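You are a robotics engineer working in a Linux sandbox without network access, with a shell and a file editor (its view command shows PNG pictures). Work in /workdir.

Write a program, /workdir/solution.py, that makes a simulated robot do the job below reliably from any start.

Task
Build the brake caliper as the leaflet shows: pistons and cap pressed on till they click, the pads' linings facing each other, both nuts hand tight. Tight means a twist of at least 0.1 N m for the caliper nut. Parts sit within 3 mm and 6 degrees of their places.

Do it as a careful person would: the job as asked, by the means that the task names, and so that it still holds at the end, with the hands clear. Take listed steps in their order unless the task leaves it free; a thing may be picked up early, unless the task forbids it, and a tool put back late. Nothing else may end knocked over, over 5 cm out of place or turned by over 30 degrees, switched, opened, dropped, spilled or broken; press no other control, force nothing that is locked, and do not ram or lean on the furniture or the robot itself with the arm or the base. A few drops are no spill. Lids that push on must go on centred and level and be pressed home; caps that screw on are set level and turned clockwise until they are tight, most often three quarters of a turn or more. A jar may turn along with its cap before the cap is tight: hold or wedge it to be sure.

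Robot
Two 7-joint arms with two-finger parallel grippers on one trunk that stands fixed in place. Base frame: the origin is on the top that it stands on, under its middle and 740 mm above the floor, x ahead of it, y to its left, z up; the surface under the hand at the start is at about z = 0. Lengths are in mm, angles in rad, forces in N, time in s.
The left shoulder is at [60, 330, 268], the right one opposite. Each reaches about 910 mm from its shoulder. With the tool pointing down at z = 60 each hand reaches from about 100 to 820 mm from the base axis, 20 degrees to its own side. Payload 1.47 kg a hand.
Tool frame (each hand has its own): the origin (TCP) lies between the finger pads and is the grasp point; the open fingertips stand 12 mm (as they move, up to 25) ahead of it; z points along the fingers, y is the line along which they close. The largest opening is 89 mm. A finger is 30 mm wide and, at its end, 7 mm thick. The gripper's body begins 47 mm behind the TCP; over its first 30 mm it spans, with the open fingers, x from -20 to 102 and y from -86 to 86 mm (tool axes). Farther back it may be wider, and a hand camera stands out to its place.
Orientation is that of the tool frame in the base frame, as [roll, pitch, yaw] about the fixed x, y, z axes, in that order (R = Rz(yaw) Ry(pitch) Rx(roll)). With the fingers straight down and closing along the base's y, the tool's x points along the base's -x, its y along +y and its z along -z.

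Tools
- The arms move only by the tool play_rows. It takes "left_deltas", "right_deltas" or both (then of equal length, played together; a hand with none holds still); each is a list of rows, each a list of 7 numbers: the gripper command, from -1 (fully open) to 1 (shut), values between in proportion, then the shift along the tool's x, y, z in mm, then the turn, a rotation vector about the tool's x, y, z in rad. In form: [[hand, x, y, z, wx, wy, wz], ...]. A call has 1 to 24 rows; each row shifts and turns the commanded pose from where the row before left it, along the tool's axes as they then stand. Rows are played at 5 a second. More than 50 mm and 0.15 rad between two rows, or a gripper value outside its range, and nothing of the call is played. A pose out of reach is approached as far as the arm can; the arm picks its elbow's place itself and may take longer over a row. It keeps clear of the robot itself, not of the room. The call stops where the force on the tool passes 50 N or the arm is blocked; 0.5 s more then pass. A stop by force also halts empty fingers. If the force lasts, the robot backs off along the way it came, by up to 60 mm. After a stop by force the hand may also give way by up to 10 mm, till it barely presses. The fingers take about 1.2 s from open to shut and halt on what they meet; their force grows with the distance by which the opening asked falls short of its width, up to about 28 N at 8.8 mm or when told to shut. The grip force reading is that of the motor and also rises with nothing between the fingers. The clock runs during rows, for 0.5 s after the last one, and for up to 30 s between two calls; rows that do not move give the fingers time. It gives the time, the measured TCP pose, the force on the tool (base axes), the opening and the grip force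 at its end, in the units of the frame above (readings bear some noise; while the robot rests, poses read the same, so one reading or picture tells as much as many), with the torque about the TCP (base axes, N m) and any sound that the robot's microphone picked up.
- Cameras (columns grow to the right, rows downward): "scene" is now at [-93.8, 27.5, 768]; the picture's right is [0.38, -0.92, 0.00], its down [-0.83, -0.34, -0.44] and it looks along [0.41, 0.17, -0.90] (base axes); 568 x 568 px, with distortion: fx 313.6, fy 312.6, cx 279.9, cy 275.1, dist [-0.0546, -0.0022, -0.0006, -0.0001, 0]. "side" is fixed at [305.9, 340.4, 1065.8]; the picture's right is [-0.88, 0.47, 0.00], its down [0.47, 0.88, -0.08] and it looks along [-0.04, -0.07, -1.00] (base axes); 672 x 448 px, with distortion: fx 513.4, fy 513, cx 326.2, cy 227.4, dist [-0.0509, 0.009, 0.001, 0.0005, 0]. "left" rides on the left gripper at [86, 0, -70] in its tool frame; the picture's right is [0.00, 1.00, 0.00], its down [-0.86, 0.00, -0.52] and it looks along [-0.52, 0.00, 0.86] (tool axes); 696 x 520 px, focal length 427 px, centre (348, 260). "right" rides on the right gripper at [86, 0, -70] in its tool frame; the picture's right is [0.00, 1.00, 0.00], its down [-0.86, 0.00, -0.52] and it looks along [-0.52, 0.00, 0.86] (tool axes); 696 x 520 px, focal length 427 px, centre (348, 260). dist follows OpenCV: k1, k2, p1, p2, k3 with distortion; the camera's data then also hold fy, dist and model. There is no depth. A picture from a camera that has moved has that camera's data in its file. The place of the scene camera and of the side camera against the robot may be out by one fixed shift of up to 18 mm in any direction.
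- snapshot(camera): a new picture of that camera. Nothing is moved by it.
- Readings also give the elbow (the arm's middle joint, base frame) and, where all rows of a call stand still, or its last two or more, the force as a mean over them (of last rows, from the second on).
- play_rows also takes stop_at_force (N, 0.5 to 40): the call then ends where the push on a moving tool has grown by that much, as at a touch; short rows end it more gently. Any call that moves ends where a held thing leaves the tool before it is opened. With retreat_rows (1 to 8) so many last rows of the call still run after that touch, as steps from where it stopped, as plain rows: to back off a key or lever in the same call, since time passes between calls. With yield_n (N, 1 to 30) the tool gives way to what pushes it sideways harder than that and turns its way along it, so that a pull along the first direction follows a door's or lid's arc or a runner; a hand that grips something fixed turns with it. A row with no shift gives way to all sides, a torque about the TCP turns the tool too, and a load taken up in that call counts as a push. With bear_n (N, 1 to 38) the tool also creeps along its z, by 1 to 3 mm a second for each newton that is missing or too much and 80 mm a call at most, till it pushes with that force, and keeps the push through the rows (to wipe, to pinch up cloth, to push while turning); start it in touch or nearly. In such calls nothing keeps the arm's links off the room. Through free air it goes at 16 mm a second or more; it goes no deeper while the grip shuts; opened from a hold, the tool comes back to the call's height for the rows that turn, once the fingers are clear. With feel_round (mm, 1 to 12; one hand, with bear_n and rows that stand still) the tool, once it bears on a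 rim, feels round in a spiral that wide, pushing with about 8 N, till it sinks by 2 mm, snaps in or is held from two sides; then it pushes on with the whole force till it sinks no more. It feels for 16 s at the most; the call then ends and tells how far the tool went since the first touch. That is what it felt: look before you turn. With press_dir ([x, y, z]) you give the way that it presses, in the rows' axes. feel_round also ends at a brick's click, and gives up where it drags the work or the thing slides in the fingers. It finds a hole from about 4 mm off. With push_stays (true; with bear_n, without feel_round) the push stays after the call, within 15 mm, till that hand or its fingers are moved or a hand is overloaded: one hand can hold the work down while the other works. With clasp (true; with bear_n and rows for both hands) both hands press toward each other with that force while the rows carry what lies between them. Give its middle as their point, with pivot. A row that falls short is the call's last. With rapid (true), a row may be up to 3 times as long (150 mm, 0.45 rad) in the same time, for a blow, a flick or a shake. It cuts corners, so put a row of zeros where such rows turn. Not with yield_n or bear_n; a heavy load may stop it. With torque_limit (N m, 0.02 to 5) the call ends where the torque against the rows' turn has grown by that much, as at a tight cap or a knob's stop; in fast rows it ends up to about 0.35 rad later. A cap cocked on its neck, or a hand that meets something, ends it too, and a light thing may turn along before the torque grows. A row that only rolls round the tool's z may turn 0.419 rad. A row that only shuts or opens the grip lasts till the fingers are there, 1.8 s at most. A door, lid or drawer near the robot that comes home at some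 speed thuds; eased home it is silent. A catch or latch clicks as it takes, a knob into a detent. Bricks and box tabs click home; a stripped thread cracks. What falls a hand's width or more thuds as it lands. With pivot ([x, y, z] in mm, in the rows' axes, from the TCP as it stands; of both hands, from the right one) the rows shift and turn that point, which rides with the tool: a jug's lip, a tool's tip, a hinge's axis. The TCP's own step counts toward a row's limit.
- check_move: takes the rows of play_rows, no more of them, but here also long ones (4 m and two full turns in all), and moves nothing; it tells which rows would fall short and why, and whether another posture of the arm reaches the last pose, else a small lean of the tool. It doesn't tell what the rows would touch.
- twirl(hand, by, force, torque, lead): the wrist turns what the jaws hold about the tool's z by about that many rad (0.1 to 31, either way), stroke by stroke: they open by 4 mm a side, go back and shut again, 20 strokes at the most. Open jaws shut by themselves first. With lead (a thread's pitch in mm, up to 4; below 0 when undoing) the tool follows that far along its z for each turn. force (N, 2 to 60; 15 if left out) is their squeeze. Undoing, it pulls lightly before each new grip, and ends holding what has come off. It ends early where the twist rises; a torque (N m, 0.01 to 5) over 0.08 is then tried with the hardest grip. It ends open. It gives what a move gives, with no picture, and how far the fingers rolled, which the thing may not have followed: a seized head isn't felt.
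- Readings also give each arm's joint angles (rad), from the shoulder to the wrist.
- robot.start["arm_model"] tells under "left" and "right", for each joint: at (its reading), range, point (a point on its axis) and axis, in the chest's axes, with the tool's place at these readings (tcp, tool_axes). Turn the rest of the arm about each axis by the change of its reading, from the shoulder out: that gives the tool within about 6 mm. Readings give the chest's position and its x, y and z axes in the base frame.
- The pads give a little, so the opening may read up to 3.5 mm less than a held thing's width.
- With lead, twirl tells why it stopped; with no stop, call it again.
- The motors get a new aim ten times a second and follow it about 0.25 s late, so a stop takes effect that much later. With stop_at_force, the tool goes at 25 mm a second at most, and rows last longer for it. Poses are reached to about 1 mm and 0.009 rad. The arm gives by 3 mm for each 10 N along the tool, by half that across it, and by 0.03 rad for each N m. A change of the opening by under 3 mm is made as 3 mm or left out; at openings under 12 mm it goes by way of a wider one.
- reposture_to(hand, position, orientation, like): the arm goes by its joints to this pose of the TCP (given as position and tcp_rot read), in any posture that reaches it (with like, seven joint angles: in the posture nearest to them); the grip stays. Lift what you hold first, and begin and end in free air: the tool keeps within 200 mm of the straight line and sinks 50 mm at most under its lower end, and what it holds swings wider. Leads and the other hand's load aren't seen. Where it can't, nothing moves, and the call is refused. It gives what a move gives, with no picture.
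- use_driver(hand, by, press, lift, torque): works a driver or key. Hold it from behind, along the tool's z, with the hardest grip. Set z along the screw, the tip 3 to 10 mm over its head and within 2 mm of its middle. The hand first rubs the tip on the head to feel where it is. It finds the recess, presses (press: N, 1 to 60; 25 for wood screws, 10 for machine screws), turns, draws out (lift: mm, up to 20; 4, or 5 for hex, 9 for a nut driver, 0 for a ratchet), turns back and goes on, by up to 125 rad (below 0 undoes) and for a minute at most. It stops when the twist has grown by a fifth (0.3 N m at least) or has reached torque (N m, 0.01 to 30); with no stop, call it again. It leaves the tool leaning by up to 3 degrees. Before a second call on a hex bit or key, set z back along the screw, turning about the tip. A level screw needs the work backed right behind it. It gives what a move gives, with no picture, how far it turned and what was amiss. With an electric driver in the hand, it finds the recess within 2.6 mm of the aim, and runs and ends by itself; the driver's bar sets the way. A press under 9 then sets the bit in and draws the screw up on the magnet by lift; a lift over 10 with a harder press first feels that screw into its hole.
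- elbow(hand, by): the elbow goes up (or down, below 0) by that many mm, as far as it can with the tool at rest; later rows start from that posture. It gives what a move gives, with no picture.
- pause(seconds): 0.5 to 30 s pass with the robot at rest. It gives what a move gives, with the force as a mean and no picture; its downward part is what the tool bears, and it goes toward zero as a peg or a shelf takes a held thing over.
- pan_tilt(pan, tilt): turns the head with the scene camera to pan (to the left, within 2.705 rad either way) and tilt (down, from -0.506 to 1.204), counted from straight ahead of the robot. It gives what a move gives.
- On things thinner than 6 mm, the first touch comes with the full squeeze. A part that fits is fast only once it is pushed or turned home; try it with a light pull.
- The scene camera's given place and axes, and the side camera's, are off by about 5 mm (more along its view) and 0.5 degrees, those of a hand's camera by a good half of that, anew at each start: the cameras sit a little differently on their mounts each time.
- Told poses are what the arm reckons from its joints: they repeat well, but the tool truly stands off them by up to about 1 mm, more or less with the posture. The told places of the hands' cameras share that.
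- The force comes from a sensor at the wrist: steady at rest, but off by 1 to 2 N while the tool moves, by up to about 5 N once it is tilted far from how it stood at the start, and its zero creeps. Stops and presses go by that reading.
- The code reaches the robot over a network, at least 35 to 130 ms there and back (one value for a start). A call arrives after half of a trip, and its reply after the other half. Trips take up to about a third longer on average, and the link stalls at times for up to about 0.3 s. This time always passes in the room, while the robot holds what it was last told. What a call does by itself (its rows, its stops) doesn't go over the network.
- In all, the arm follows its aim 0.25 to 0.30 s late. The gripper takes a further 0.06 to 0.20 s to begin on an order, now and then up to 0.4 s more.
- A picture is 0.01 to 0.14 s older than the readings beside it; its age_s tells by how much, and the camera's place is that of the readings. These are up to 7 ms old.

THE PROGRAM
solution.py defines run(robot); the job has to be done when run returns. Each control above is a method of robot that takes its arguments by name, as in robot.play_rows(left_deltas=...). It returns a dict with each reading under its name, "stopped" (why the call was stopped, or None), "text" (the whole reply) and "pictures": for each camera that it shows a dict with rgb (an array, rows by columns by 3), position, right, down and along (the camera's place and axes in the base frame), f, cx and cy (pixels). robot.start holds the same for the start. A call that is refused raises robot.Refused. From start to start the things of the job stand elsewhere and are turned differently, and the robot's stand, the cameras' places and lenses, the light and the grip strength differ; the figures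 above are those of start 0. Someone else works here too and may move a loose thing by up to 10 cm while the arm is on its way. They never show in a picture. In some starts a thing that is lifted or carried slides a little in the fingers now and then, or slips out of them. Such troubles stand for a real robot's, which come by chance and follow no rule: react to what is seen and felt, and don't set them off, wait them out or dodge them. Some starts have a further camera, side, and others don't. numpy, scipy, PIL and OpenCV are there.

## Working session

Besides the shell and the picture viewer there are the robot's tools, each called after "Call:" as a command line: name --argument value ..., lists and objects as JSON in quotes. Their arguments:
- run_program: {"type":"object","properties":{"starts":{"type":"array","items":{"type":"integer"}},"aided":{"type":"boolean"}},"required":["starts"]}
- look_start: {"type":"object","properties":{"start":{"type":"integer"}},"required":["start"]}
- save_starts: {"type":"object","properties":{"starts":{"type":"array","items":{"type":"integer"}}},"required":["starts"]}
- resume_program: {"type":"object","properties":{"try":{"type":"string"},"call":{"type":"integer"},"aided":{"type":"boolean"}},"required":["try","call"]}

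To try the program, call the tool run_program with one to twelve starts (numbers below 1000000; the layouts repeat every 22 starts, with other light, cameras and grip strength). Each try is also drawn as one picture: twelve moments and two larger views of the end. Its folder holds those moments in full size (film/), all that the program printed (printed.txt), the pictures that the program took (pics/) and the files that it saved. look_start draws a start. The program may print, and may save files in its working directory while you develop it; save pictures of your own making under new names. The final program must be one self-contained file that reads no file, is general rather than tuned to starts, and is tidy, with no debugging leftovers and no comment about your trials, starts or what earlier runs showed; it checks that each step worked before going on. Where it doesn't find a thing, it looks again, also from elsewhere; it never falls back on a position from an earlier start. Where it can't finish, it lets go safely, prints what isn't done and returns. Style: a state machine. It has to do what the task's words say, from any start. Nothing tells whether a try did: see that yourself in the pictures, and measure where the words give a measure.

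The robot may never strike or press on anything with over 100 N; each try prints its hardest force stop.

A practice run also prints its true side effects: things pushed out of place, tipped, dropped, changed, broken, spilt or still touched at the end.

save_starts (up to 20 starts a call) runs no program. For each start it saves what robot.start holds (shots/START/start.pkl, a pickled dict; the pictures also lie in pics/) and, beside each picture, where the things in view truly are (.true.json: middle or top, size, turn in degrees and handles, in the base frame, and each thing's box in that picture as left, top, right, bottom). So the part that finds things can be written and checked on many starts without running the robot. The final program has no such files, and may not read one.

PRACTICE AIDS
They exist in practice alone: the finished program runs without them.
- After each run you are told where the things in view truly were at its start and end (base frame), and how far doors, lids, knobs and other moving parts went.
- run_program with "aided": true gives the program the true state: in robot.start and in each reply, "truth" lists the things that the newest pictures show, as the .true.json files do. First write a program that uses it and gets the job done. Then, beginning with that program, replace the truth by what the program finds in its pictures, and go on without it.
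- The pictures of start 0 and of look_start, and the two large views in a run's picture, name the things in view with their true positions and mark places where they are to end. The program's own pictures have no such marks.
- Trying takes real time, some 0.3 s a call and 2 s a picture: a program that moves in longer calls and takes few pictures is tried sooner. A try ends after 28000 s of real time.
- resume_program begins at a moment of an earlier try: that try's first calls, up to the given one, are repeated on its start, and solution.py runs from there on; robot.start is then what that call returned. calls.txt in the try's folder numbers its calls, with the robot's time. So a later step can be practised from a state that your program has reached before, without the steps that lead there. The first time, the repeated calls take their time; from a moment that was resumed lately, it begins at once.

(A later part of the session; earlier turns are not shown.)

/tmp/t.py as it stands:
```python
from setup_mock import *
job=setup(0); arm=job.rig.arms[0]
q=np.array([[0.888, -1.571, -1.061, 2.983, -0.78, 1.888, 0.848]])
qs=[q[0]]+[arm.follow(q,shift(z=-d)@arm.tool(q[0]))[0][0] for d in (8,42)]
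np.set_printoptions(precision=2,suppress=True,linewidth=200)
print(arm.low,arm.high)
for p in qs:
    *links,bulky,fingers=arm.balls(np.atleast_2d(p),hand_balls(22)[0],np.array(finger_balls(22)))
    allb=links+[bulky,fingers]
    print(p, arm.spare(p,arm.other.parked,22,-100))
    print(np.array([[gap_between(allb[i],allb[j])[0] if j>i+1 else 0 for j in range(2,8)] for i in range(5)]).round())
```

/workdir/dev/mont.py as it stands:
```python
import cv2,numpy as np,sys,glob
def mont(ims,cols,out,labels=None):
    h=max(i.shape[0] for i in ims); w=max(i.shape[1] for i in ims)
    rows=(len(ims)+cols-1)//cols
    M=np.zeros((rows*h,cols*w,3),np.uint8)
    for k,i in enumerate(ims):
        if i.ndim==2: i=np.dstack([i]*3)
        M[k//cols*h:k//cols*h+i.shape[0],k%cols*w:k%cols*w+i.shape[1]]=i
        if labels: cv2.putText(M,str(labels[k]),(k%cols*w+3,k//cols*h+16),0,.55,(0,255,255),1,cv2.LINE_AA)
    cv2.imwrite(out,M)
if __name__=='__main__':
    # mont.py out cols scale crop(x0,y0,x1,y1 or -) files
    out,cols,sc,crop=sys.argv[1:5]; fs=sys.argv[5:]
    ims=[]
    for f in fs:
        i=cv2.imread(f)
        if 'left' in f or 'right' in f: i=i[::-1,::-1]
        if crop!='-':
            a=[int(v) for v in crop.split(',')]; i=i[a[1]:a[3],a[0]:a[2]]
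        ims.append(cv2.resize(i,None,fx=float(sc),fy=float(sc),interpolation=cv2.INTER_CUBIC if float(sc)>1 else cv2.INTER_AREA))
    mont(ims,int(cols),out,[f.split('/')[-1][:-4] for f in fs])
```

```bash
cd /workdir/dev; cat src/g_arm.py; cat build.sh; cat dbg.py; cat sl.sh
```

```text
# --------------------------------------------------------------------------- moving the arms

SEATED = 2.3
HAND_CEILING = 580.0
HAND_MARGINS = (6.0, 3.0)


class Setback(Exception):
    """A step did not work; it may be tried again."""


class Room:
    """What the arms have to keep clear of: the things on the table, the walls and the shelf overhead."""

    def __init__(self):
        unseen = Shape([Layer(rectangle(130, 700, -700, 700), 0, 150), Layer(rectangle(400, 700, -200, 700), 0, 255)], 100)
        self.things = [Thing(Kind("unseen table", unseen, any_colour, 0, []), np.eye(4))]
        self.back, self.right = 635.0, -480.0
        self.hand_margin = HAND_MARGINS[0]

    def clearance(self, balls, ignored=()):
        centres, radii = balls[..., :3], balls[..., 3]
        x, y, z = np.moveaxis(centres, -1, 0)
        gaps = np.minimum.reduce([z, self.back - x, y - self.right, np.maximum(self.back - 270 - x, 710 - z)]) - radii
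        for thing in self.things:
            near = norm(centres - thing.centre) - thing.shape.radius - radii < 50
            if thing not in ignored and near.any():
                gaps[near] = np.minimum(gaps[near], thing.distance(centres[near]) - radii[near])
        return gaps.min(-1)

    def admits(self, tool, gaps, ignored):
        """Whether a hand can come straight down to the pose and work there with these openings."""
        for gap in gaps:
            for balls, margin in zip(hand_balls(gap), (self.hand_margin, 0.3)):
                origins = tool[:3, 3] + np.outer((0, 8, 18, 30), Z)
                if self.clearance(placed_balls(tool[None, :3, :3], origins, balls), ignored).min() < margin:
                    return False
        return True

    def all(self, *kinds):
        return [thing for thing in self.things if thing.kind in kinds]

    def floor(self, kind, point):
        """The height at which a thing of the kind is likely to rest at a point: on the table, a board or its rails."""
        if kind.wobble < 0.01:
            return 0.0
        boards = self.all(PAD_BOARD, PARTS_BOARD, BODY)
        ring = np.c_[circle(15, point[:2]), np.full(48, 15)]
        if kind in FLAT_PARTS and any(board.distance(ring).min() < 0 for board in boards):
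            return 2 * BOARD_TOP
        return max((board.shape.layers[0].z1 for board in boards if board.distance([*point[:2], 4]) < 0), default=0.0)


class Rig:
    """The robot with its newest readings."""

    def __init__(self, robot):
        self.robot, self.reading, self.room = robot, robot.start, Room()
        self.chance = np.random.default_rng(0)
        self.arms = [Arm(self, name) for name in ("left", "right")]

    def call(self, control, **arguments):
        self.reading = getattr(self.robot, control)(**arguments)
        return self.reading


class Arm(Chain):
    EFFORT = np.array([1.0, 1.0, 0.8, 0.8, 0.6, 0.6, 0.3])

    def __init__(self, rig, name):
        super().__init__(rig.reading["arm_model"][name], rig.reading["chest position"])
        self.rig, self.room, self.name = rig, rig.room, name
        self.aim, self.command = self.pose, -1.0
        self.load = self.grasp = None
        self.refused = []
        self.mount = camera_mount(rig.reading["pictures"][name])

    @property
    def other(self):
        return next(arm for arm in self.rig.arms if arm is not self)

    @property
    def parked(self):
        """A posture out of the other arm's way; the right arm swings out as far as the wall allows."""
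        if self.name == "left":
            return np.array([-2.2, -0.1, 0, 2.1, 0, 1.14, 0])
        return np.array([np.interp(self.room.right, (-720, -520), (-0.4, 0.05)), -0.6, 0, 2.2, 0, 1.54, 0])

    def read(self, quantity):
        return np.array(self.rig.reading[f"{self.name}_{quantity}"], float)

    @property
    def pose(self):
        return frame(Rotation.from_euler("xyz", self.read("tcp_rot")).as_matrix(), self.read("position"))

    @property
    def posture(self):
        return self.read("joint angles")

    @property
    def gap(self):
        return float(np.clip(self.read("finger_gap"), 0, WIDEST))

    def grasp_balls(self, *gaps):
        """Coarse balls in the tool frame for the fingers at these openings and for what they hold."""
        load = [(*point, 3) for point in apply(self.grasp, self.load.shape.points[::15])] if self.load else []
        return np.array([ball for gap in gaps for ball in finger_balls(gap)] + load)

    def spare(self, postures, other_posture, gap, hand_margin=15.0, berth=0.0):
        """By how many mm each posture keeps all safety distances; `berth` widens those that matter under way."""
        postures = np.atleast_2d(postures)
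        *links, bulky, fine, fingers = self.balls(postures, *hand_balls(gap), self.grasp_balls(gap))
        hand, inner = np.hstack([bulky, fingers]), np.hstack(links[:3])
        foreign = np.hstack(self.other.balls(other_posture, hand_balls(WIDEST)[0], self.other.grasp_balls(0, WIDEST)))
        return np.min([gap_between(links[3], np.hstack(links[:2])) * 3 - 140,
                       gap_between(links[4], inner) - 34,
                       gap_between(np.hstack([links[5], hand]), inner) - 25,
                       gap_between(bulky, np.hstack(links[3:5])) * 2 - 30,
                       gap_to_bases(fine) * 6,
                       gap_between(np.hstack([*links[2:], hand]), foreign) - 28 - 2 * berth,
                       gap_between(np.hstack(links[2:]), HEAD_BALLS) - 30 - berth,
                       gap_between(hand, HEAD_BALLS) - 8 - berth,
                       self.room.clearance(np.hstack(links[1:]), [self.load]) - 22,
                       self.room.clearance(hand, [self.load]) - hand_margin - berth,
                       HAND_CEILING - hand[..., 2].max(1),
                       self.headroom(postures).min(1) * 200 - 10,
                       *(self.effort(postures, posture) * 60 - 24 for posture in self.refused)], axis=0)

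    def effort(self, a, b):
        return norm((a - b) * self.EFFORT)

    def posture_for(self, poses, gap=WIDEST, start=None):
        """The best posture at the first pose from which the tool can go on through the others, and its cost."""
        first = postures = self.postures_for(poses[0])
        spare = np.full(len(first), 25.0)
        for index, pose in enumerate(poses):
            if len(first) == 0:
                break
            postures, miss = self.follow(postures, pose)
            spare = np.minimum(spare, self.spare(postures, self.other.parked, gap, -100 if index else 15))
            kept = (spare > 0) & (miss < 1)
            first, postures, spare = first[kept], postures[kept], spare[kept]
        if len(first) == 0:
            return None, np.inf
        costs = self.effort(first, self.posture if start is None else start) + self.effort(first, postures)
        costs += np.interp(spare, (0, 8, 25), (6, 0.7, 0)) + 2 * (first[:, 5] < 0)
        return first[costs.argmin()], costs.min()

    def route_to(self, goal):
        """Postures that lead clear of everything to the goal: the shortest of a few ways that random trees find."""
        ends, chance = np.array([self.posture, goal]), self.rig.chance
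        cramped = self.spare(ends, self.other.posture, self.gap) - 2

        def advance(a, b):
            line = np.linspace(a, b, int(np.abs(b - a).max() / 0.035) + 2)
            from_ends = 40 * np.abs(line[:, None] - ends).max(2)
            spare = self.spare(line, self.other.posture, self.gap, berth=from_ends.min(1, initial=25))
            clear = spare > (cramped + from_ends).min(1, initial=3)
            return clear.all(), b if clear.all() else line[int(clear.argmin() * 0.8)]

        def grow(tree, target):
            branch = tree[self.effort(np.array([path[-1] for path in tree]), target).argmin()]
            arrived, end = advance(branch[-1], target)
            tree.append([*branch, end])
            return arrived

        def divided(path, longest):
            return [posture for a, b in zip(path, path[1:])
                    for posture in np.linspace(a, b, int(self.effort(a, b) / longest) + 2)[1:]]

        def shortened(path):
            kept, path = path[:1], divided(path, 0.3)
            while path:
                farthest = next((i for i in range(len(path) - 1, 0, -1) if advance(kept[-1], path[i])[0]), 0)
                kept, path = [*kept, path[farthest]], path[farthest + 1:]
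            return kept

        def nearly_straight(a, b):
            middle = (a + b) / 2
            bulge = self.tool(middle) - (self.tool(a) + self.tool(b)) / 2
            return [b] if norm(bulge[:3, 3]) < 15 else nearly_straight(a, middle) + nearly_straight(middle, b)

        found, trees = [ends] * bool(advance(*ends)[0]), None
        for attempt in range(0 if found else 6000):
            if not trees:
                trees, begun = [[[end]] for end in ends], attempt
            one, other = trees[::1 if attempt % 2 else -1]
            spread = min(0.04 * (attempt - begun), 1.2) * chance.uniform(0.2, 1)
            target = ends[0] + (ends[1] - ends[0]) * chance.random() + chance.normal(0, spread, 7)
            grow(one, np.clip(target, self.low, self.high))
            if grow(other, one[-1][-1]):
                found.append(np.array(shortened(shortened(trees[1][-1] + trees[0][-1][-2::-1])[::-1])))
                trees = None
            if len(found) >= (5 if attempt < 500 else 1):
                break
        if not found:
            self.refused.append(goal)
            raise Setback(f"no clear way for the {self.name} arm")
        path = divided(min(found, key=lambda path: self.effort(path[1:], path[:-1]).sum()), 0.9)
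        return [posture for a, b in zip([ends[0], *path], path) for posture in nearly_straight(a, b)]

    def level_route_to(self, goal):
        """Postures that carry a load straight to the goal, as low as is clear, if there are such."""
        start, end, shares = self.pose, self.tool(goal), np.linspace(0, 1, 25)
        for arch in (0, 20, 40, 60):
            route = np.linspace(self.posture, goal, len(shares))
            for posture, share in zip(route, shares):
                tool, between = self.tool(posture), start + share * (end - start)
                axes = aligning(tool[:3, 2], between[:3, 2]) @ tool
                posture[:] = self.follow(posture, frame(axes[:3, :3], between[:3, 3] + arch * np.sin(PI * share) * Z))[0]
            smooth = np.abs(np.diff(route, axis=0)).max() < 0.2 and np.abs(np.diff(route, 2, axis=0)).max() < 0.012
            if smooth and self.spare(route[1:-1], self.other.posture, self.gap).min() > 0:
                return list(route[6::6])
        return None

    def call(self, control, **arguments):
        reply = self.rig.call(control, **arguments)
        if self.load and ("left the tool" in (reply["stopped"] or "") or self.gap < 3):
            part, self.load = self.load, None
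            part.pose = self.pose @ self.grasp
            raise Setback(f"the {part.kind.name} slipped out of the fingers")
        return reply

    def swing(self, posture):
        """Goes straight to a nearby posture; a step that the robot refuses is made in halves."""
        pose = self.tool(posture)
        try:
            reply = self.call("reposture_to", hand=self.name, position=pose[:3, 3].tolist(), orientation=roll_pitch_yaw(pose),
                              like=posture.tolist())
        except self.rig.robot.Refused:
            if self.effort(self.posture, posture) < 0.2:
                self.refused.append(posture)
                raise
            halfway = (self.posture + posture) / 2
            self.swing(halfway)
            if self.effort(self.posture, halfway) > 0.5 * self.effort(halfway, posture):
                raise
            return self.swing(posture)
        self.aim = pose
        if reply["stopped"]:
            raise Setback(reply["stopped"])

    def travel(self, goal, other_routes=3):
        try:
            for posture in (self.load and self.level_route_to(goal)) or self.route_to(goal):
                self.swing(posture)
        except self.rig.robot.Refused:
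            if not other_routes or any(self.effort(goal, posture) < 0.2 for posture in self.refused):
                raise
            self.travel(goal, other_routes - 1)

    def park(self):
        if self.effort(self.posture, self.parked) > 0.2:
            self.travel(self.parked)

    def reach(self, poses):
        """Brings the tool to the first pose, in a posture from which it can go on through the others."""
        posture, _ = self.posture_for(poses, self.gap)
        if posture is None:
            raise Setback(f"out of the {self.name} arm's reach")
        self.other.park()
        self.travel(posture)

    def rows_to(self, pose, step):
        change = difference(inverse(self.aim) @ pose, np.eye(4))
        count = int(max(norm(change[:3]) / step, norm(change[3:]) / 0.12)) + 1
        return [[self.command, *turn(-change[3:] * i / count)[:3, :3] @ change[:3] / count, *change[3:] / count]
                for i in range(count)]

    def play(self, rows, **options):
        for first in range(0, len(rows), 24):
            part = np.array(rows[first:first + 24], float).tolist()
            reply = self.call("play_rows", **{f"{self.name}_deltas": part}, **options)
            if reply["stopped"]:
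                break
        return reply

    def move(self, pose, step, **options):
        """Moves the tool straight to the pose and tells whether it was stopped on the way."""
        reply = self.play(self.rows_to(pose, step), **options)
        stopped, off = reply["stopped"], norm(difference(self.pose, pose) * [1, 1, 1, 100, 100, 100])
        self.aim = self.pose if stopped or off > 2 else pose
        if off > 4 and "out of reach" in reply["text"]:
            self.refused.append(self.posture)
            raise Setback(f"the {self.name} arm falls short")
        return bool(stopped)

    def glide(self, pose, step=10.0):
        """Moves the tool straight to the pose through what should be free air."""
        if self.move(pose, step):
            raise Setback(self.rig.reading["stopped"])

    def rise(self, height):
        self.glide(shift(z=height) @ self.aim)

    def feel_round(self):
        self.play(self.still(10), bear_n=8, feel_round=5, press_dir=(-self.pose[2, :3]).tolist())
        self.aim = self.pose

    def tap_round(self):
        """Tries the places round about with light taps, till the held part goes a little way in, and looks how it sits."""
        rim = self.pose
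        for offset in np.vstack([(0, 0), circle(1.2, corners=6), circle(2.3, corners=10)]):
            self.glide(shift(z=rim[2, 3] + 2 - self.aim[2, 3]) @ self.aim)
            self.glide(shift(*offset, 2) @ rim)
            self.move(shift(*offset, -3) @ rim, 1.2, stop_at_force=4)
            if self.pose[2, 3] < rim[2, 3] - 2:
                break
        self.look()

    def lower_load(self, height, beyond, seek=None):
        """Lowers the held part to a height, or so far beyond till it touches; on a rim `seek` finds the way in.

        Gives the distance that is left.
        """
        def left():
            return (self.pose @ self.grasp)[2, 3] - height

        before = np.inf
        while 1.0 < left() < before - 1.5:
            before = left()
            self.move(shift(z=-before - beyond) @ self.aim, 1.2, stop_at_force=4)
            if left() < SEATED:
                break
            if seek:
                seek()
        return left()

    def unload(self):
        """Lowers a held part onto whatever lies below it, so that it can be let go."""
        self.aim = self.pose
        try:
            if self.load:
                self.lower_load(0, 0)
        finally:
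            self.load = None

    def withdraw(self):
        """Lifts the hand clear of the things on the table, and opens it if it is empty."""
        self.aim = self.pose
        if not self.load and self.command > -1:
            self.open_to(self.gap + 6)
        if self.pose[2, 3] < 160:
            self.play(self.rows_to(shift(z=min(170 - self.pose[2, 3], 50)) @ self.aim, 8))
            self.aim = self.pose

    def still(self, count=1):
        return [[self.command, 0, 0, 0, 0, 0, 0]] * count

    def open_to(self, gap):
        self.command = float(np.clip(1 - 2 * gap / WIDEST, -1, 1))
        return self.play(self.still())

    def look(self):
        self.call("pause", seconds=0.5)
        picture = self.rig.robot.snapshot(camera=self.name)["pictures"][self.name]
        view = View(picture, self.pose @ self.mount)
        for finger in finger_corners(self.gap):
            view.blank(apply(self.pose, finger))
        if self.load:
            bodies = [replace(body, pose=inverse(self.pose) @ body.pose) for body in self.room.all(BODY)]
            self.grasp = grasp_seen(View(picture, self.mount), self.load.shape, self.grasp, bodies)
            view.blank(apply(self.pose @ self.grasp, self.load.shape.corners))
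        return view

    def look_from(self, posture):
        self.other.park()
        self.travel(posture)
        if not self.load and self.command > -1:
            self.open_to(WIDEST)
        return self.look()
#!/bin/bash
# build.sh [extra files...] : solution.py = src + extras
cd /workdir; cat dev/src/*.py "$@" > solution.py; python3 -c "import ast;ast.parse(open('solution.py').read())"; wc -l solution.py


# ---- development hooks
import pickle, time
_LOG = open('log.txt', 'w'); _RIG = []; _SHOTS = []
def log(*a):
    with np.printoptions(precision=2, suppress=True, linewidth=220):
        print(f"{_RIG[-1].reading['time_s']:.0f}" if _RIG else '', *[round(float(v), 2) if isinstance(v, (float, np.floating)) else v for v in a], file=_LOG, flush=True)
def P(pose): return np.r_[pose[:3, 3], np.degrees(rotvec(pose))]
def DP(a, b): return difference(a, b) * [1, 1, 1, 57.3, 57.3, 57.3]
_init = Rig.__init__
def _rig_init(self, robot):
    _init(self, robot); _RIG.append(self)
Rig.__init__ = _rig_init
_CALLS = open('trace.txt', 'w'); _call = Rig.call
def _rig_call(self, control, **k):
    r = _call(self, control, **k)
    h = k.get('hand') or ('left' if 'left_deltas' in k else 'right')
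    o = {a: b for a, b in k.items() if 'deltas' not in a and a not in ('like', 'orientation', 'hand', 'position')}
    print(r['time_s'], control, h, o, r[h + '_position'], 'F', r[h + '_force'], 'M', r[h + '_moment'], 'gap', r[h + '_finger_gap'], r[h + '_grip_force'], (r['stopped'] or '').split(';')[0].replace('the force on the tool changed by as much as was asked', 'TOUCH'), r[h + '_joint angles'] if 'block' in (r['stopped'] or '') else '',
          {a: b for a, b in r.items() if not a.startswith(('left', 'right', 'chest', 'head', 'stop')) and a not in ('text', 'pictures', 'truth', 'time_s', 'stopped')} or '', file=_CALLS, flush=True)
    return r
Rig.call = _rig_call
_look = Arm.look
def _arm_look(self):
    v = _look(self); v.number = len(_SHOTS); _SHOTS.append(1)
    with open(f'views{v.number // 50:02d}.pkl', 'ab') as f:
        pickle.dump(dict(png=cv2.imencode('.png', v.rgb)[1], f=v.focal[0], cx=v.middle[0] + .5, cy=v.middle[1] + .5, pose=v.pose, tool=self.pose, gap=self.gap, arm=self.name, t=self.rig.reading['time_s'],
                         things=[(getattr(getattr(t, 'kind', None), 'name', '?'), t.pose, t is self.load) for t in self.room.things], grasp=self.grasp), f)
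    print(f'v{v.number}', end=' ', file=_LOG)
    return v
Arm.look = _arm_look
import traceback
_TN = {'piston': 'brake piston', 'pin': 'pad pin', 'pad with its lining up': 'brake pad', 'pad with its lining down': 'brake pad', 'outer half': 'outer caliper half', 'nut': 'caliper nut', 'cap': 'bleed nipple cap'}
def truth(job):
    T = job.rig.reading.get('truth') or []
    b = [t for t in T if t['name'] == 'caliper body']
    if not b or not job.part: return
    B = shift(*b[0]['centre'][:2]) @ turn(Z * np.radians(b[0]['yaw']))
    log('   TRUE body', b[0]['centre'][:2], b[0]['yaw'], *[(apply(inverse(B), t['centre']).round(1).tolist(), t['tilt']) for t in T if t['name'] == _TN[job.part.kind.name] and norm(apply(inverse(B), t['centre'])[:2]) < 75])
def _wrap(cls, name, after, before=lambda *a: None):
    f = getattr(cls, name) if cls else globals()[name]
    def g(*a, **k):
        pre = before(*a); t = time.process_time()
        try: r = f(*a, **k)
        except Exception as e:
            before is globals().get('_dump') or log('!!', name, repr(e)); raise
        after(r, pre, time.process_time() - t, *a); return r
    g.__name__ = name
    if cls: setattr(cls, name, g)
    else: globals()[name] = g
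def _state(r, p, t, j, n):
    x = ()
    if n == 'inspect': x = (j.part.centre, 'tilt', np.degrees(np.arccos(min(1, j.part.pose[2, 2]))), 'score', j.part.score)
    if n == 'pick' and j.plan: x = (j.plan.arm.name, P(j.plan.grasp)[:3], 'lean', np.degrees(lean_of(j.plan.arm.pose)), 'gap', j.plan.arm.gap, j.plan.arm.read('grip_force'), 'q6', j.plan.arm.posture[5], '' if j.plan.layover is None else ('LAYOVER', j.plan.layover[:3, 3], np.degrees(np.arccos(min(1, j.plan.layover[2, 2]))).round()))
    if n == 'survey': x = [f"{t.kind.name[-6:]}{t.centre.round().astype(int).tolist()}{t.score:.2f}" for t in j.room.things]
    if n in ('press', 'screw'): x = (j.step.fast,)
    if n == 'insert': x = ('q6', j.plan.arm.posture[5])
    log('==', n, p, f'cpu{t:.0f}', *x)
    if n == 'check': truth(j)
if 'Job' in globals():
    for _n in ('survey', 'inspect', 'pick', 'hand_over', 'set_down', 'insert', 'press', 'screw', 'check', 'recover', 'finish'):
        _wrap(Job, _n, lambda r, p, t, j, n=_n: _state(r, p, t, j, n), lambda j: j.step.kind.name[-9:] if j.step else '')
    _wrap(Job, 'refit_body', lambda r, p, t, j, v, *a: log('   body', DP(j.body.pose, p), 'z', j.body.pose[2, 3], rated(v, BODY, j.body.pose, j.fitted).score, rated(v, BODY, j.body.pose @ turn(PI * Z), j.fitted).score if a else ''), lambda j, *a: j.body.pose.copy())
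    _wrap(Job, 'release', lambda *a: None, lambda j, arm, play: arm.load and log('   release', DP(arm.pose @ arm.grasp, j.part.pose), 'F', arm.read('force')))
    _wrap(None, 'grasp_seen', lambda r, p, t, v, s, g, o: log('   grasp', DP(r, g), likeness(v, s, r, o)[0], 'SLID' if norm(DP(r, g) * [1, 1, 1, .3, .3, .3]) > 2 else ''))
    _wrap(None, 'pinned_down', lambda r, p, t, v, k, poses, *a: log('   pinned', k.name[-9:], r.centre - apply(poses[0][1], k.shape.centre), 'tilt', np.degrees(angle_between(r.pose[:3, 2], poses[0][1][:3, 2])), r.score))
    _wrap(Arm, 'level_route_to', lambda r, p, t, *a: r or log('   NOT LEVEL', t))
    _wrap(Job, 'rummage', lambda r, p, t, j, *a: log('   rummage cpu', t, j.room.things[-1].centre, j.room.things[-1].pose[2, 2], j.room.things[-1].score))
    _pd = pinned_down
    def pinned_down(views, kind, poses, others=()): return _pd(views, kind, list(poses), others)
    def _dump(j):
        with open('picks.pkl', 'ab') as f:
            pickle.dump(dict(t=j.rig.reading['time_s'], things=[(t.kind.name, t.pose, t.score, t is j.part, t in j.fitted, [(l.outline, l.z0, l.z1) for l in t.shape.layers] if t.kind.name == 'cloth' else None) for t in j.room.things],
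                             walls=(j.room.back, j.room.right), done=sum(s.done for s in j.steps), q=[a.posture for a in j.rig.arms], refused=[a.refused for a in j.rig.arms]), f)
    _wrap(Job, 'pick', lambda *a: None, _dump)
#!/bin/bash
# sl.sh RUN START from to : short log
grep -v "pinned\|   body \|grasp \[\|release\|== check\|== recover\|NOT LEVEL\|TRUE\|== survey" /workdir/runs/$1_start$2/log.txt | sed -E 's/v[0-9]+ //g; s/ +/ /g; s/, /,/g; s/pad with its lining/pad/; s/array|np.float64|Setback//g; s/([0-9]\.[0-9])[0-9]( |\])/\1\2/g' | awk -v a=${3:-0} -v b=${4:-99999} '$1>=a && $1<=b' | cut -c1-${W:-150}
```

```bash
cd /workdir/dev; cat t.py; cat src/c_vision.py; cat ed.py
```

```text
from common import *
import re
def vec(l): return np.array(list(map(float,re.search(r'\[(.*?)\]',l)[1].split())))
def gs2(view,shape,grasp,others,sx,sz):
    def merit(pose): return likeness(view, shape, pose, others)[0] - norm(difference(pose, grasp) * [0.05, 0, 0.008, 0, 0.4, 0])
    starts=[nudged(grasp,np.array([0,0,z,0,0,0])) for z in np.arange(-9,14,1.5)]
    return max((fit([view],shape,p,[sx,.15,sz,.01,.002,.02],others=others) for p in [grasp,*sorted(starts,key=merit)[-3:]]),key=merit)
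rows=[]
for f in sorted(glob.glob('/workdir/runs/0[34]*/log.txt')):
    if int(f[14:17]) not in (37,41,42,43): continue
    L=open(f).read().split('\n'); V=None
    for i,l in enumerate(L):
        if '== insert pin' in l:
            j=max(k for k in range(i) if '== pick pin' in L[k]); seg=L[j+1:i]; lean=float(re.search(r'lean (\S+)',L[j])[1])
            V=V or load_views(os.path.dirname(f))
            gs=[x for x in seg if ' grasp [' in x]
            if len(gs)!=2 or lean>40: continue
            ns=[int(x) for x in re.findall(r'v(\d+) ',' '.join(seg))[-2:]]; T=V[ns[1]]['tool']
            r=vec([x for x in seg if 'release' in x][-1]); hx=unit(T[:3,0]*[1,1,0])
            b=sum(vec(x) for x in seg if ' body [' in x)
            g0=nudged(V[ns[0]]['grasp'],-vec(gs[0])/[1,1,1,57.3,57.3,57.3]); gold=V[ns[1]]['grasp']
            R=(aligning((T@gold)[:3,2],Z)@T)[:3,:3]
            row=[lean*np.sign(-T[2,0]),hx@b[:3],hx@r[:3]]
            for var in (None,(.15,1.5),(1,1),(1,.3)):
                g=g0
                for n in ns if var else []:
                    d=V[n]; v=View(dict(d,rgb=cv2.imdecode(d['png'],1)),inverse(d['tool'])@d['pose']); bb=body_of(d)
                    g=gs2(v,PIN_SHAPE,g,[replace(bb,pose=inverse(d['tool'])@bb.pose)],*var)
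                row.append(hx@(r[:3]+R@(apply(g,(0,0,38))-gold[:3,3])))
            rows.append(row)
rows=np.array(sorted(rows)); print('lean bodycorr old none z-only both x-only')
with np.printoptions(precision=1): print(rows[abs(rows[:,2])>1.15])


# --------------------------------------------------------------------------- pictures

class View:
    """A picture with its camera; `blind` marks the pixels that are left out."""

    def __init__(self, picture, pose):
        self.picture, self.rgb, self.pose = picture, picture["rgb"], pose
        self.focal = np.array([picture["f"], picture.get("fy", picture["f"])])
        self.middle = np.array([picture["cx"], picture["cy"]]) - 0.5
        self.warp = picture.get("dist", (0, 0))[:2]
        self.size = np.array(self.rgb.shape[1::-1])
        self.blind = np.zeros(self.rgb.shape[:2], np.uint8)
        self.smooth = cv2.GaussianBlur(self.rgb.astype(np.float32), (0, 0), 0.7)
        self._directions = None

    @property
    def eye(self):
        return self.pose[:3, 3]

    def project(self, points):
        local = (points - self.eye) @ self.pose[:3, :3]
        flat = local[..., :2] / np.maximum(local[..., 2:], 1.0)
        square = np.minimum((flat ** 2).sum(-1, keepdims=True), 3.0)
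        return flat * (1 + self.warp[0] * square + self.warp[1] * square ** 2) * self.focal + self.middle

    def on_plane(self, pixels, z):
        seen = flat = (np.asarray(pixels, float) - self.middle) / self.focal
        for _ in range(5):
            square = (flat ** 2).sum(-1, keepdims=True)
            flat = seen / (1 + self.warp[0] * square + self.warp[1] * square ** 2)
        rays = flat @ self.pose[:3, :2].T + self.pose[:3, 2]
        return self.eye + rays * (z - self.eye[2]) / np.minimum(rays[..., 2:], -0.05)

    def shows(self, pixels, border=3):
        inside = ((pixels > border) & (pixels < self.size - 1 - border)).all(-1)
        index = np.clip(pixels, 0, self.size - 1).astype(int)
        return inside & (self.blind[index[..., 1], index[..., 0]] == 0)

    def blank(self, points):
        """Leaves out the part of the picture that the points span."""
        pixels = np.clip(self.project(points), -3000, 3000).round().astype(np.int32)
        cv2.fillConvexPoly(self.blind, cv2.convexHull(pixels), 1)

    def scale_at(self, point):
        """Pixels to the millimetre."""
        return self.focal[0] / max((point - self.eye) @ self.pose[:3, 2], 1.0)

    def from_above(self, low, high, scale):
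        """The table between two corners as this camera would see it if it were turned to look straight down."""
        x, y = np.meshgrid(np.arange(low[0], high[0], 1 / scale), np.arange(high[1], low[1], -1 / scale))
        pixels = self.project(np.dstack([x, y, 0 * x]))
        blur = max(0.35 * self.scale_at([x.mean(), y.mean(), 0]) / scale, 0.1)
        picture = {"rgb": sample(cv2.GaussianBlur(self.rgb, (0, 0), blur), pixels), "f": scale * self.eye[2],
                   "cx": (self.eye[0] - low[0]) * scale + 0.5, "cy": (high[1] - self.eye[1]) * scale + 0.5}
        view = View(picture, shift(*self.eye) @ turn(PI * X))
        view.blind[~self.shows(pixels)] = 1
        return view

    @property
    def directions(self):
        """For each pixel the doubled angle of its edge's normal as a complex number, 0 where it is flat."""
        if self._directions is None:
            tone = np.log(self.smooth + 25)
            gx, gy = (cv2.Sobel(tone, cv2.CV_32F, dx, 1 - dx, scale=1 / 8) for dx in (1, 0))
            power = (gx * gx + gy * gy).sum(2)
            floor = max(8 * np.median(power), 3e-4)
            self._directions = ((gx * gx - gy * gy).sum(2) + 2j * (gx * gy).sum(2)) / (power + floor)
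            self._directions[self.blind > 0] = 0
        return self._directions


def sample(image, pixels):
    grid = np.asarray(pixels, np.float32).reshape(len(pixels), -1, 2)
    values = cv2.remap(image, grid, None, cv2.INTER_LINEAR, borderMode=cv2.BORDER_REPLICATE)
    return values.reshape(*np.shape(pixels)[:-1], -1)


def drawn_edges(view, shape, pose, others=(), outline_only=False):
    """The edge samples of a shape that a view should show: indices, pixels and normals in the picture."""
    index = shape.visible(apply(inverse(pose), view.eye), outline_only)
    for other in others:
        index = index[~other.hides(apply(pose, shape.points[index]), view.eye)]
    pixels = view.project(apply(pose, shape.points[index]))
    along = view.project(apply(pose, shape.points[index] + shape.tangents[index])) - pixels
    kept = norm(along) > 0.12 * view.scale_at(apply(pose, shape.centre))
    return index[kept], pixels[kept], unit(along[kept]) @ [[0, 1], [-1, 0]]


def measured_edges(view, shape, pose, reach, others=(), outline_only=False):
    """Follows each drawn edge sample up to `reach` pixels to the edge in the picture.

    Gives the samples' points, the pixels found, the normals and how clear each edge is (0 to 1).
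    """
    index, pixels, normals = drawn_edges(view, shape, pose, others, outline_only)
    kept = view.shows(pixels)
    index, pixels, normals = index[kept], pixels[kept], normals[kept]
    if len(index) == 0:
        return np.zeros((0, 3)), pixels, normals, np.zeros(0)
    offsets = np.arange(-np.ceil(reach) - 2, np.ceil(reach) + 2.1, 0.5)
    line = pixels[:, None] + normals[:, None] * offsets[:, None]
    sideways = (normals @ [[0, 1], [-1, 0]])[:, None]
    profile = np.mean([sample(view.smooth, line + sideways * k) for k in (-1, 0, 1)], axis=0)
    profile /= profile.mean(1, keepdims=True) + 25
    step = norm(profile[:, 4:-2] - profile[:, 2:-4])
    ridge = (profile[:, 3:-3] - np.maximum(profile[:, :-6], profile[:, 6:]))[..., 1:].sum(2)
    strength = np.where(shape.is_line[index, None], ridge, step)
    before, here, after = strength[:, :-2], strength[:, 1:-1], strength[:, 2:]
    offsets = offsets[4:-4]
    clarity = np.maximum(here, 0) / (np.maximum(here, 0) + 0.06) * ((here >= before) & (here > after))
    best = np.arange(len(index)), (clarity * np.exp(-0.7 * (offsets / reach) ** 2)).argmax(1)
    fine = 0.25 * (after[best] - before[best]) / np.maximum(2 * here[best] - before[best] - after[best], 1e-6)
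    found = pixels + normals * (offsets[best[1]] + np.clip(fine, -0.25, 0.25))[:, None]
    return shape.points[index], found, normals, clarity[best]


def fit(views, shape, pose, slack, reaches=(6, 4, 2.5, 1.5), others=(), outline_only=False):
    """Moves a pose till the shape's edges lie on those in the views.

    `slack` tells how far each of the six coordinates may be out.
    """
    start, stiffness = pose, 1 / np.square(slack)
    for reach in reaches:
        edges = [measured_edges(view, shape, pose, reach, others, outline_only) for view in views]
        for _ in range(4):
            matrix, pull = np.diag(stiffness), -stiffness * difference(pose, start)
            for view, (points, found, normals, clarity) in zip(views, edges):
                world = apply(pose, points)
                pixels = view.project(world)
                miss = ((found - pixels) * normals).sum(1)
                slope = np.stack([((view.project(world + 0.1 * axis) - pixels) * normals).sum(1) * 10
                                  for axis in (X, Y, Z)], 1)
                jacobian = np.c_[slope, np.cross(world - pose[:3, 3], slope)]
                weight = clarity ** 2 / (1 + (miss / (0.4 * reach)) ** 2) ** 2
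                matrix += (jacobian.T * weight) @ jacobian
                pull += (jacobian.T * weight) @ miss
            pose = nudged(pose, np.linalg.solve(matrix, pull))
    return pose


def balanced(normals):
    """Weights under which no single direction of edges outvotes the others."""
    sectors = (np.angle((normals @ [1, 1j]) ** 2) % (2 * PI) * 3 / PI).astype(int)
    weights = 1 / (np.bincount(sectors)[sectors] + 0.08 * len(normals))
    return weights / weights.sum()


def likeness(view, shape, pose, others=(), outline_only=False):
    """How well the picture's edges run along the shape's (1 at best), and what share of them is in view."""
    _, pixels, normals = drawn_edges(view, shape, pose, others, outline_only)
    kept = view.shows(pixels)
    if kept.sum() < 8:
        return 0.0, 0.0
    pixels, normals = pixels[kept], normals[kept]
    near = np.round(pixels[:, None] + normals[:, None] * np.array([[-0.8], [0], [0.8]])).astype(int)
    expected = (normals @ [1, -1j]) ** 2
    agreement = (view.directions[near[..., 1], near[..., 0]] * expected[:, None]).real.max(1)
    return float(agreement @ balanced(normals)), kept.mean()


def slide(view, shape, pose, radius, others=(), outline_only=False):
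    """Slides the shape's drawn edges up to `radius` pixels over the picture: the best score and its shift."""
    _, pixels, normals = drawn_edges(view, shape, pose, others, outline_only)
    if len(pixels) < 8:
        return 0.0, np.zeros(2)
    radius = int(radius)
    pixels = np.round(np.clip(pixels, -view.size, 2 * view.size)).astype(int)
    low, high = pixels.min(0), pixels.max(0) + 1
    pattern = np.zeros((high - low)[::-1], np.complex64)
    np.add.at(pattern, (pixels[:, 1] - low[1], pixels[:, 0] - low[0]), (normals @ [1, 1j]) ** 2 * balanced(normals))
    planes = [a.view(np.float32).reshape(*a.shape, 2) for a in (view.directions, pattern)]
    cut = np.float32([[1, 0, radius - low[0]], [0, 1, radius - low[1]]])
    window = cv2.warpAffine(planes[0], cut, tuple(high - low + 2 * radius), flags=cv2.INTER_NEAREST)
    _, score, _, where = cv2.minMaxLoc(cv2.matchTemplate(window, planes[1], cv2.TM_CCORR))
    return score, np.array(where, float) - radius


def search(view, shape, poses, radius, others=()):
    """Slides each pose up to `radius` mm level with the table: (score, pose) pairs, the best first."""
    results = []
    for pose in poses:
        centre = apply(pose, shape.points.mean(0))
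        score, offset = slide(view, shape, pose, radius * view.scale_at(centre), others)
        results.append((score, shift(*(view.on_plane(view.project(centre) + offset, centre[2]) - centre)) @ pose))
    return sorted(results, key=lambda result: -result[0])
def sub(p,*pairs):
    p='/workdir/dev/src/'+p+'.py' if '/' not in p else p; s=open(p).read()
    for a,b in zip(pairs[::2],pairs[1::2]):
        if isinstance(a,tuple): a=s[s.index(a[0]):s.index(a[1],s.index(a[0]))] if a[1] else s[s.index(a[0]):]
        assert a in s,a; s=s.replace(a,b)
    open(p,'w').write(s)
```

```bash
cd /workdir/dev; cat src/j_plan.py | head -200; grep -n "PIN\b\|PIN_HOLES\|DECK" src/b_shapes.py
```

```text
# --------------------------------------------------------------------------- choosing views, grasps and places

@dataclass
class Grip:
    """Where the jaws take a part, and how far behind their tips that point lies.

    `faces` are the turns about its z at which it offers that width, `twins` those that leave it looking the same.
    Where room is short the jaws may take it `spare` mm higher up, or `sideways` mm off their middle.
    A `roll` (a rotation vector) turns them away from its z. In a `rough` grip it may shift.
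    """

    point: tuple
    width: float
    inset: float
    faces: range
    twins: range
    spare: float = 0.0
    sideways: float = 11.0
    squeezed_to: float = 0.0
    roll: tuple = (0, 0, 0)
    rough: bool = False


ANY_TURN, HALF_TURN, NO_TURN = range(0, 360, 15), range(0, 360, 180), range(1)
GRIPS = {PISTON: Grip((0, 0, 16), 32, 6, ANY_TURN, ANY_TURN, spare=3),
         PIN: Grip((0, 0, 38), 6.8, 8, ANY_TURN, ANY_TURN),
         LOWER_PAD: Grip((0, -7.4, 2), 37, 2, HALF_TURN, NO_TURN, sideways=0),
         UPPER_PAD: Grip((0, -7.4, 7), 37, 5.5, HALF_TURN, NO_TURN, sideways=0),
         HALF: Grip((0, 0, 12), 56, 8, HALF_TURN, HALF_TURN, spare=7, sideways=0),
         NUT: Grip((0, 0, 7), 13, 4.8, range(0, 360, 60), ANY_TURN),
         CAP: Grip((0, 0, 8), 12.2, 5, ANY_TURN, ANY_TURN, squeezed_to=9.0)}
# These grips serve to move a part that lies awkwardly, not to seat it.
PAD_MAKESHIFTS = [Grip((0, -7.4, 4.4), 37, 3.6, HALF_TURN, NO_TURN),
                  Grip((0, -7.4, 4.4), 76, 3.6, range(90, 360, 180), NO_TURN)]
MAKESHIFTS = {LOWER_PAD: PAD_MAKESHIFTS, UPPER_PAD: PAD_MAKESHIFTS,
              PIN: [replace(GRIPS[PIN], point=(0, 0, z), inset=2.6) for z in (7, 22.5, 38)],
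              HALF: [*(replace(GRIPS[HALF], point=(23 * side, 0, 11)) for side in SIDES),
                     *(replace(GRIPS[HALF], point=(46 * side, 0, 11), rough=True) for side in SIDES),
                     Grip((0, 0, 32), 5.5, 4, range(0, 360, 30), NO_TURN, sideways=0, rough=True),
                     *(Grip((26 * side, 0, 12), 24.5, 3, HALF_TURN, NO_TURN, sideways=0, roll=X * PI / 2) for side in SIDES)]}
MEETING_POINT = (310, 0, 230)
LEANS = np.radians((0, 10, -10, 20, -20, 30, -30, 45, -45))
HOVER = 50.0


@dataclass
class Plan:
    """How a part is taken: `grasp` is its pose in the tool frame.

    If it cannot go straight to its seat, `layover` is where it is set down, or where the other hand takes it by `relay`.
    """

    arm: Arm
    posture: np.ndarray
    grip: Grip
    grasp: np.ndarray
    opening: float
    layover: np.ndarray = None
    relay: "Plan" = None
    returns: int = 0


def cost_of(option):
    return option[0]


def lean_of(tool):
    return angle_between(tool[:3, 2], -Z)


def descent(tool, height=HOVER):
    return [shift(z=height) @ tool, tool]


def thrust(tool):
    return [tool @ shift(z=-2 * HOVER), tool]


def viewpoint(target, bearing, distance, lean):
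    """The tool pose at which the hand camera looks at the target from that distance."""
    return shift(*target) @ turn(Z * bearing) @ turn(Y * lean) @ DOWN @ shift(*-apply(NOMINAL_MOUNT, distance * Z))


def viewpoint_pair(arms, target, distance, variant=0):
    """An arm and two of its postures that show the target from different sides."""
    best = np.inf, None, None
    for farther, arm, lean in itertools.product((0, 50, 110), arms, (0.0, 0.3, 0.75)):
        if best[0] < 2.5 + farther / 25 + 3 * lean:
            continue
        for bearing in np.arange(8) * PI / 4 + 0.3 * variant:
            first, second = (viewpoint(target, bearing + side * 0.6, distance + farther, lean) for side in SIDES)
            posture, cost = arm.posture_for([first])
            if cost < best[0]:
                following, more = arm.posture_for([second], start=posture)
                cost += more + farther / 25 + 3 * lean + 2 * np.cos(bearing - 2.4 * variant) * (variant > 0)
                best = min(best, (cost, arm, [posture, following]), key=cost_of)
    if best[1] is None:
        raise Setback("no way to look at it")
    return best[1:]


def holds(part, grip):
    """Tool poses at which the jaws would hold the part as it lies: (penalty, pose, grip) triples."""
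    pose = part.pose @ shift(*grip.point) @ turn(grip.roll)
    axis, flat = pose[:3, 2], part.kind in FLAT_PARTS
    across, stances = unit(np.cross(axis, Z)), []
    if abs(axis[2]) > 0.6 or flat:
        stances += [(-axis * np.copysign(1, axis[2]), pose[:3, :3] @ turn(Z * angle)[:3, 1], raised)
                    for angle in np.radians(grip.faces) for raised in {0, grip.spare}]
    if abs(axis[2]) < 0.95 and not flat:
        stances += [(-Z, across * side, 0) for side in SIDES]
    if abs(axis[2]) < 0.3 and part.kind in (NUT, CAP):
        stances += [(-Z, np.cross(across, Z) * side, raised) for side in SIDES for raised in (0, 7)]
    skews, offsets = ((0, 20, -20), (11, 7.5, -7.5, -11)) if part.kind is NUT else ((0,), (grip.sideways, -grip.sideways))
    for (down, closing, raised), lean, skew in itertools.product(stances, LEANS, skews):
        jaws = frame(np.c_[np.cross(closing, down), closing, down], pose[:3, 3] - raised * down)
        jaws = jaws @ turn(Z * np.radians(skew)) @ turn(Y * lean)
        low_corner = np.clip(-40 * jaws[2, 0], -grip.sideways, grip.sideways)
        for offset in {low_corner, *offsets}:
            penalty = raised + 15 * (offset != low_corner) + 2 * abs(skew) + grip.rough * (20 + abs(grip.point[0]))
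            yield penalty, jaws @ shift(-offset, 0, grip.inset - finger_length(grip.width)), grip


def cornerwise(part, grip):
    """The grip made over for level jaws, which meet a tilted flat part at two of its edges."""
    across = turn(Z * np.radians(grip.faces[0]))[:3, 1]
    slope = np.arctan(part.pose[2, :3] @ across / part.pose[2, 2])
    thickness = part.shape.layers[0].z1 - part.shape.layers[0].z0
    width, drop = turn(Z * -abs(slope))[:2, :2] @ (grip.width, thickness)
    return replace(grip, width=width, inset=abs(drop) / 2 + 4, spare=0, roll=slope * np.cross(Z, across), rough=True)


def all_holds(part):
    grips = [GRIPS[part.kind], *MAKESHIFTS.get(part.kind, ())]
    if part.kind in FLAT_PARTS and 0.7 < abs(part.pose[2, 2]) < 0.99:
        grips += [cornerwise(part, grip) for grip in grips if not grip.rough and not any(grip.roll)]
    return [hold for grip in grips for hold in holds(part, grip)]


def fouls(part, tool, gap):
    """Whether the open hand would land on the part on its way down."""
    balls = placed_balls(tool[None, :3, :3], tool[:3, 3] + np.outer((0, 8, 18, 30), Z), np.vstack(hand_balls(gap)))
    return (part.distance(balls[..., :3]) - balls[..., 3]).min() < -1.5


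def pinches_flange(part, grasp):
    x, y, z = np.abs(apply(grasp, part.shape.points)).T
    return part.kind is NUT and ((x < 14.6) & (y > 7.7) & (z < finger_length(GRIPS[NUT].width) - 1.3)).any()


def pickups(rig, part, options):
    """Those of the holds that an arm can take the part with: (cost, plan) pairs, the cheapest first."""
    found = []
    for penalty, hold, grip in options:
        for shallower, play in itertools.product((0, 0.3, 0.7, 1, 1.2) if part.kind is NUT else (0, 0.3, 0.7), (16, 8)):
            tool, opening = shift(z=shallower * grip.inset) @ hold, min(grip.width + play, WIDEST)
            if rig.room.admits(tool, (grip.width, opening), [part]) and not fouls(part, tool, opening):
                break
        else:
            continue
        may_wedge_out = abs(part.pose[2, 2]) < 0.6 and abs(part.pose[:3, 2] @ tool[:3, 1]) < 0.5
        for arm in rig.arms:
            posture, cost = arm.posture_for(descent(tool), opening + 1)
            if posture is not None:
                cost += 16 / play + (60 if may_wedge_out else 6) * shallower + penalty / 10
                found.append((cost, Plan(arm, posture, grip, inverse(tool) @ part.pose, opening)))
    return sorted(found, key=cost_of)


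def approach(arm, grasp, part, step, body, start=None):
    """How the arm best brings a part so held to its seat: the cost, the seat's twin, and the tool's way."""
    grip, best = GRIPS[part.kind], (np.inf, None, None)
    for angle in np.radians(grip.twins):
        seat = step.seat @ turn(Z * angle)
        tool = body.pose @ shift(z=step.let_go) @ seat @ inverse(grasp)
        way = descent(tool, step.entry - step.let_go + HOVER)
        if arm.room.admits(tool, (grip.width, grip.width + 10), [part]):
            outlook = abs(tool[:3, 0] @ body.pose[:3, 0]) * (part.kind is PIN)
            best = min(best, (arm.posture_for(way, grip.width + 10, start)[1] + outlook, seat, way), key=cost_of)
    return best


def direct_plan(rig, part, step, body):
    """A grasp with which one arm can take the part and also seat it; the more upright the hand, the better."""
    options, best = [], (np.inf, None)
    for penalty, tool, grip in holds(part, GRIPS[part.kind]):
        lean = 5 * round(np.degrees(lean_of(step.seat @ inverse(part.pose) @ tool)) / 5)
        if lean <= step.most_lean and not pinches_flange(part, inverse(tool) @ part.pose):
            options.append((penalty + lean, tool, grip))
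    for penalty, alike in itertools.groupby(sorted(options, key=cost_of), key=cost_of):
        if best[0] > 6 + penalty / 10:
            for cost, plan in pickups(rig, part, alike)[:8]:
                cost += approach(plan.arm, plan.grasp, part, step, body, plan.posture)[0]
                best = min(best, (cost, plan), key=cost_of)
    return best[1]


def upright_way(arms, point, gap, strokes):
6:BOARD_TOP, DECK, TOWER_TOP, STUD_TOP = 9.0, 56.0, 84.0, 120.0
8:PIN_HOLES = [(26.0 * side, 20.5) for side in SIDES]
16:    layers = [Layer(rectangle(-85, 85, -55, 55), 0, 13, edges="t"), Layer(CASTING, 27.5, DECK - 5, edges="b"),
17:              Layer(deck, DECK - 5, DECK, [circle(3.7, hole) for hole in PIN_HOLES], "t")]
20:        layers += [Layer(tower, DECK - 5, TOWER_TOP, edges="t"),
23:    return Shape(layers, 2.0, [Layer(circle(17, bore), DECK, DECK, edges="t") for bore in BORES])
153:PIN = Kind("pin", PIN_SHAPE, brass, 0.05, rests(PIN_SHAPE), rests(PIN_SHAPE, 90, FINELY),
```

```bash
cd /workdir/dev; cat common.py; time python3 t.py; ls ../runs | sed 's/_start.*//' | sort | uniq -c | tail -15
```

```text
import glob,os,sys,pickle
D=os.path.dirname(os.path.abspath(__file__)); sys.path.insert(0,D)
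for _f in sorted(glob.glob(D+'/src/*.py')): exec(compile(open(_f).read(),_f,'exec'))
from mont import mont
np.set_printoptions(precision=2,suppress=True,linewidth=200)
def camT(c): return frame(Rotation.from_matrix(np.array([c['right'],c['down'],c['along']]).T).as_matrix(),c['position'])
def tcpT(o,h): return frame(Rotation.from_euler('xyz',o[h+'_tcp_rot']).as_matrix(),o[h+'_position'])
_a=np.arcsin(.517)
M0=frame(np.array([[0,1,0],[-np.cos(_a),0,-np.sin(_a)],[-np.sin(_a),0,np.cos(_a)]]).T,[86,0,-70])
def overlay(view,items,size=400,pad=10,flip=True,gamma=1,oo=False,box=None):
    px=[drawn_edges(view,s,p,outline_only=oo)[1] for s,p in items]; al=np.vstack(px)
    lo,hi=(al.min(0)-pad,al.max(0)+pad) if box is None else (np.array(box[:2]),np.array(box[2:])); k=size/(hi-lo).max()
    A=np.float32([[k,0,-lo[0]*k],[0,k,-lo[1]*k]])
    im=cv2.warpAffine(np.ascontiguousarray(view.rgb[:,:,::-1]),A,tuple(np.ceil((hi-lo)*k).astype(int)),flags=cv2.INTER_CUBIC)
    if gamma!=1: im=(255*(im/255.)**gamma).astype(np.uint8)
    for i,p in enumerate(px):
        for q in (p-lo)*k: cv2.circle(im,tuple(np.round(q*16).astype(int)),10,[(0,255,0),(255,255,0),(255,0,255)][i%3],-1,cv2.LINE_AA,4)
    return np.ascontiguousarray(im[::-1,::-1]) if flip else im
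import re as _re
def _parts():
    s=open(D+'/src/g_arm.py').read(); s=s[s.index('    def spare('):]; s=s[:s.index('\n\n')]
    s=s.replace('return np.min([','return np.array([').replace('], axis=0)',']).T').replace('def spare','def parts')
    exec('if 1:\n'+s,globals()); Arm.parts=parts
_parts()
class FakeRobot:
    def __init__(s,n): s.start=pickle.load(open(f'/workdir/shots/{n}/start.pkl','rb'))
def load_views(run):
    run=rundir(run); out=[]
    for name in sorted(glob.glob(run+'/views*.pkl')):
      with open(name,'rb') as f:
        while True:
            try: out.append(pickle.load(f))
            except EOFError: break
    return out
def mkview(d):
    v=View(dict(d,rgb=cv2.imdecode(d['png'],1)),d['pose']); v.d=d
    for finger in finger_corners(d['gap']): cv2.fillConvexPoly(v.blind,cv2.convexHull(v.project(apply(d['tool'],finger)).round().astype(np.int32)),1)
    return v
def show(run,ids,cols=3,scale=.6,crop=None,gamma=1,out='/workdir/v/a.png'):
    V=load_views(run); ims=[]
    for i in ids:
        im=cv2.imdecode(V[i]['png'],1)[::-1,::-1,::-1]
        if crop: im=im[crop[1]:crop[3],crop[0]:crop[2]]
        im=(255*(im/255.)**gamma).astype(np.uint8)
        ims.append(cv2.resize(im,None,fx=scale,fy=scale,interpolation=cv2.INTER_AREA if scale<1 else cv2.INTER_CUBIC))
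    mont(ims,cols,out,list(ids))

def rundir(run):
    if isinstance(run,str): return run
    if isinstance(run,tuple): return f'/workdir/runs/{run[0]:03d}_start{run[1]}'
    return glob.glob(f'/workdir/runs/{int(run):03d}_*')[0]
KINDS={k.name:k for k in (BODY,HALF,LOWER_PAD,UPPER_PAD,PISTON,PIN,NUT,CAP,PAD_BOARD,PARTS_BOARD,LEAFLET)}
def things_of(d):
    return [Thing(KINDS[n],d['tool']@d['grasp'] if held else p) for n,p,held in d['things'] if n in KINDS]
def held_of(d):
    return next((Thing(KINDS[n],d['tool']@d['grasp']) for n,p,held in d['things'] if held),None)
def body_of(d): return next(t for t in things_of(d) if t.kind is BODY)
import json
def scene_of(run,k=1):
    f=sorted(glob.glob(rundir(run)+'/pics/*scene.png'),key=lambda s:int(os.path.basename(s).split('_')[0]))[k]
    c=json.load(open(f[:-3]+'json')); c['rgb']=cv2.imread(f)[:,:,::-1].copy()
    return View(c,frame(np.transpose([c[k] for k in ('right','down','along')]),c['position']))
def picks_of(run):
    out=[]
    with open(rundir(run)+'/picks.pkl','rb') as f:
        while True:
            try: out.append(pickle.load(f))
            except EOFError: return out
def job_at(d):
    job=Job(type('R',(FakeRobot,),{'Refused':KeyError})(0)); job.room.things=[]; job.room.back,job.room.right=d['walls']; steps=iter(job.steps)
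    for a,q in zip(job.rig.arms,d['q']): job.rig.reading[a.name+'_joint angles']=q
    for n,p,s,part,fitted,lay in d['things']:
        t=Thing(KINDS[n] if lay is None else Kind('cloth',Shape([Layer(*l) for l in lay],20),None,0,[]),p,s); job.room.things.append(t)
        if part: job.part=t
        if fitted: st=next(steps); st.part=t; st.done=True
    job.body=job.room.all(BODY)[0]; return job
lean bodycorr old none z-only both x-only
[[-9.7 -0.1  1.3  1.4  1.4  1.3  1.4]
 [ 9.8 -0.4  1.6  1.   1.   0.9  1. ]
 [17.6  0.   4.6  0.1  0.3 -0.8 -0.6]
 [19.4 -0.3  4.5  0.6  0.3 -0.2 -0.2]
 [20.  -0.8  1.2  0.2  0.2  0.3  0.1]
 [20.  -0.1  2.8  1.7  1.3  0.   0.5]
 [20.2 -0.7 -1.2 -0.1  0.1  1.3 -0.3]
 [29.9 -1.   3.4  2.3  1.5  0.5  1.7]
 [30.  -0.5 -6.2 -1.2 -0.3  1.2 -0.1]
 [30.  -0.9  2.9  2.9  2.4  1.9  1.8]
 [30.3 -0.6  1.5  0.6  0.2 -0.1  0.7]
 [30.8  0.1  2.6  2.6  1.8  0.6  1.9]]
      4 032
      4 033
      1 034
      1 035
      1 036
     12 037
      1 038
      1 039
      1 040
     12 041
      6 042
      6 043
      4 044
      7 045
     12 046
real	0m33.553s
user	0m31.484s
sys	0m0.950s
```

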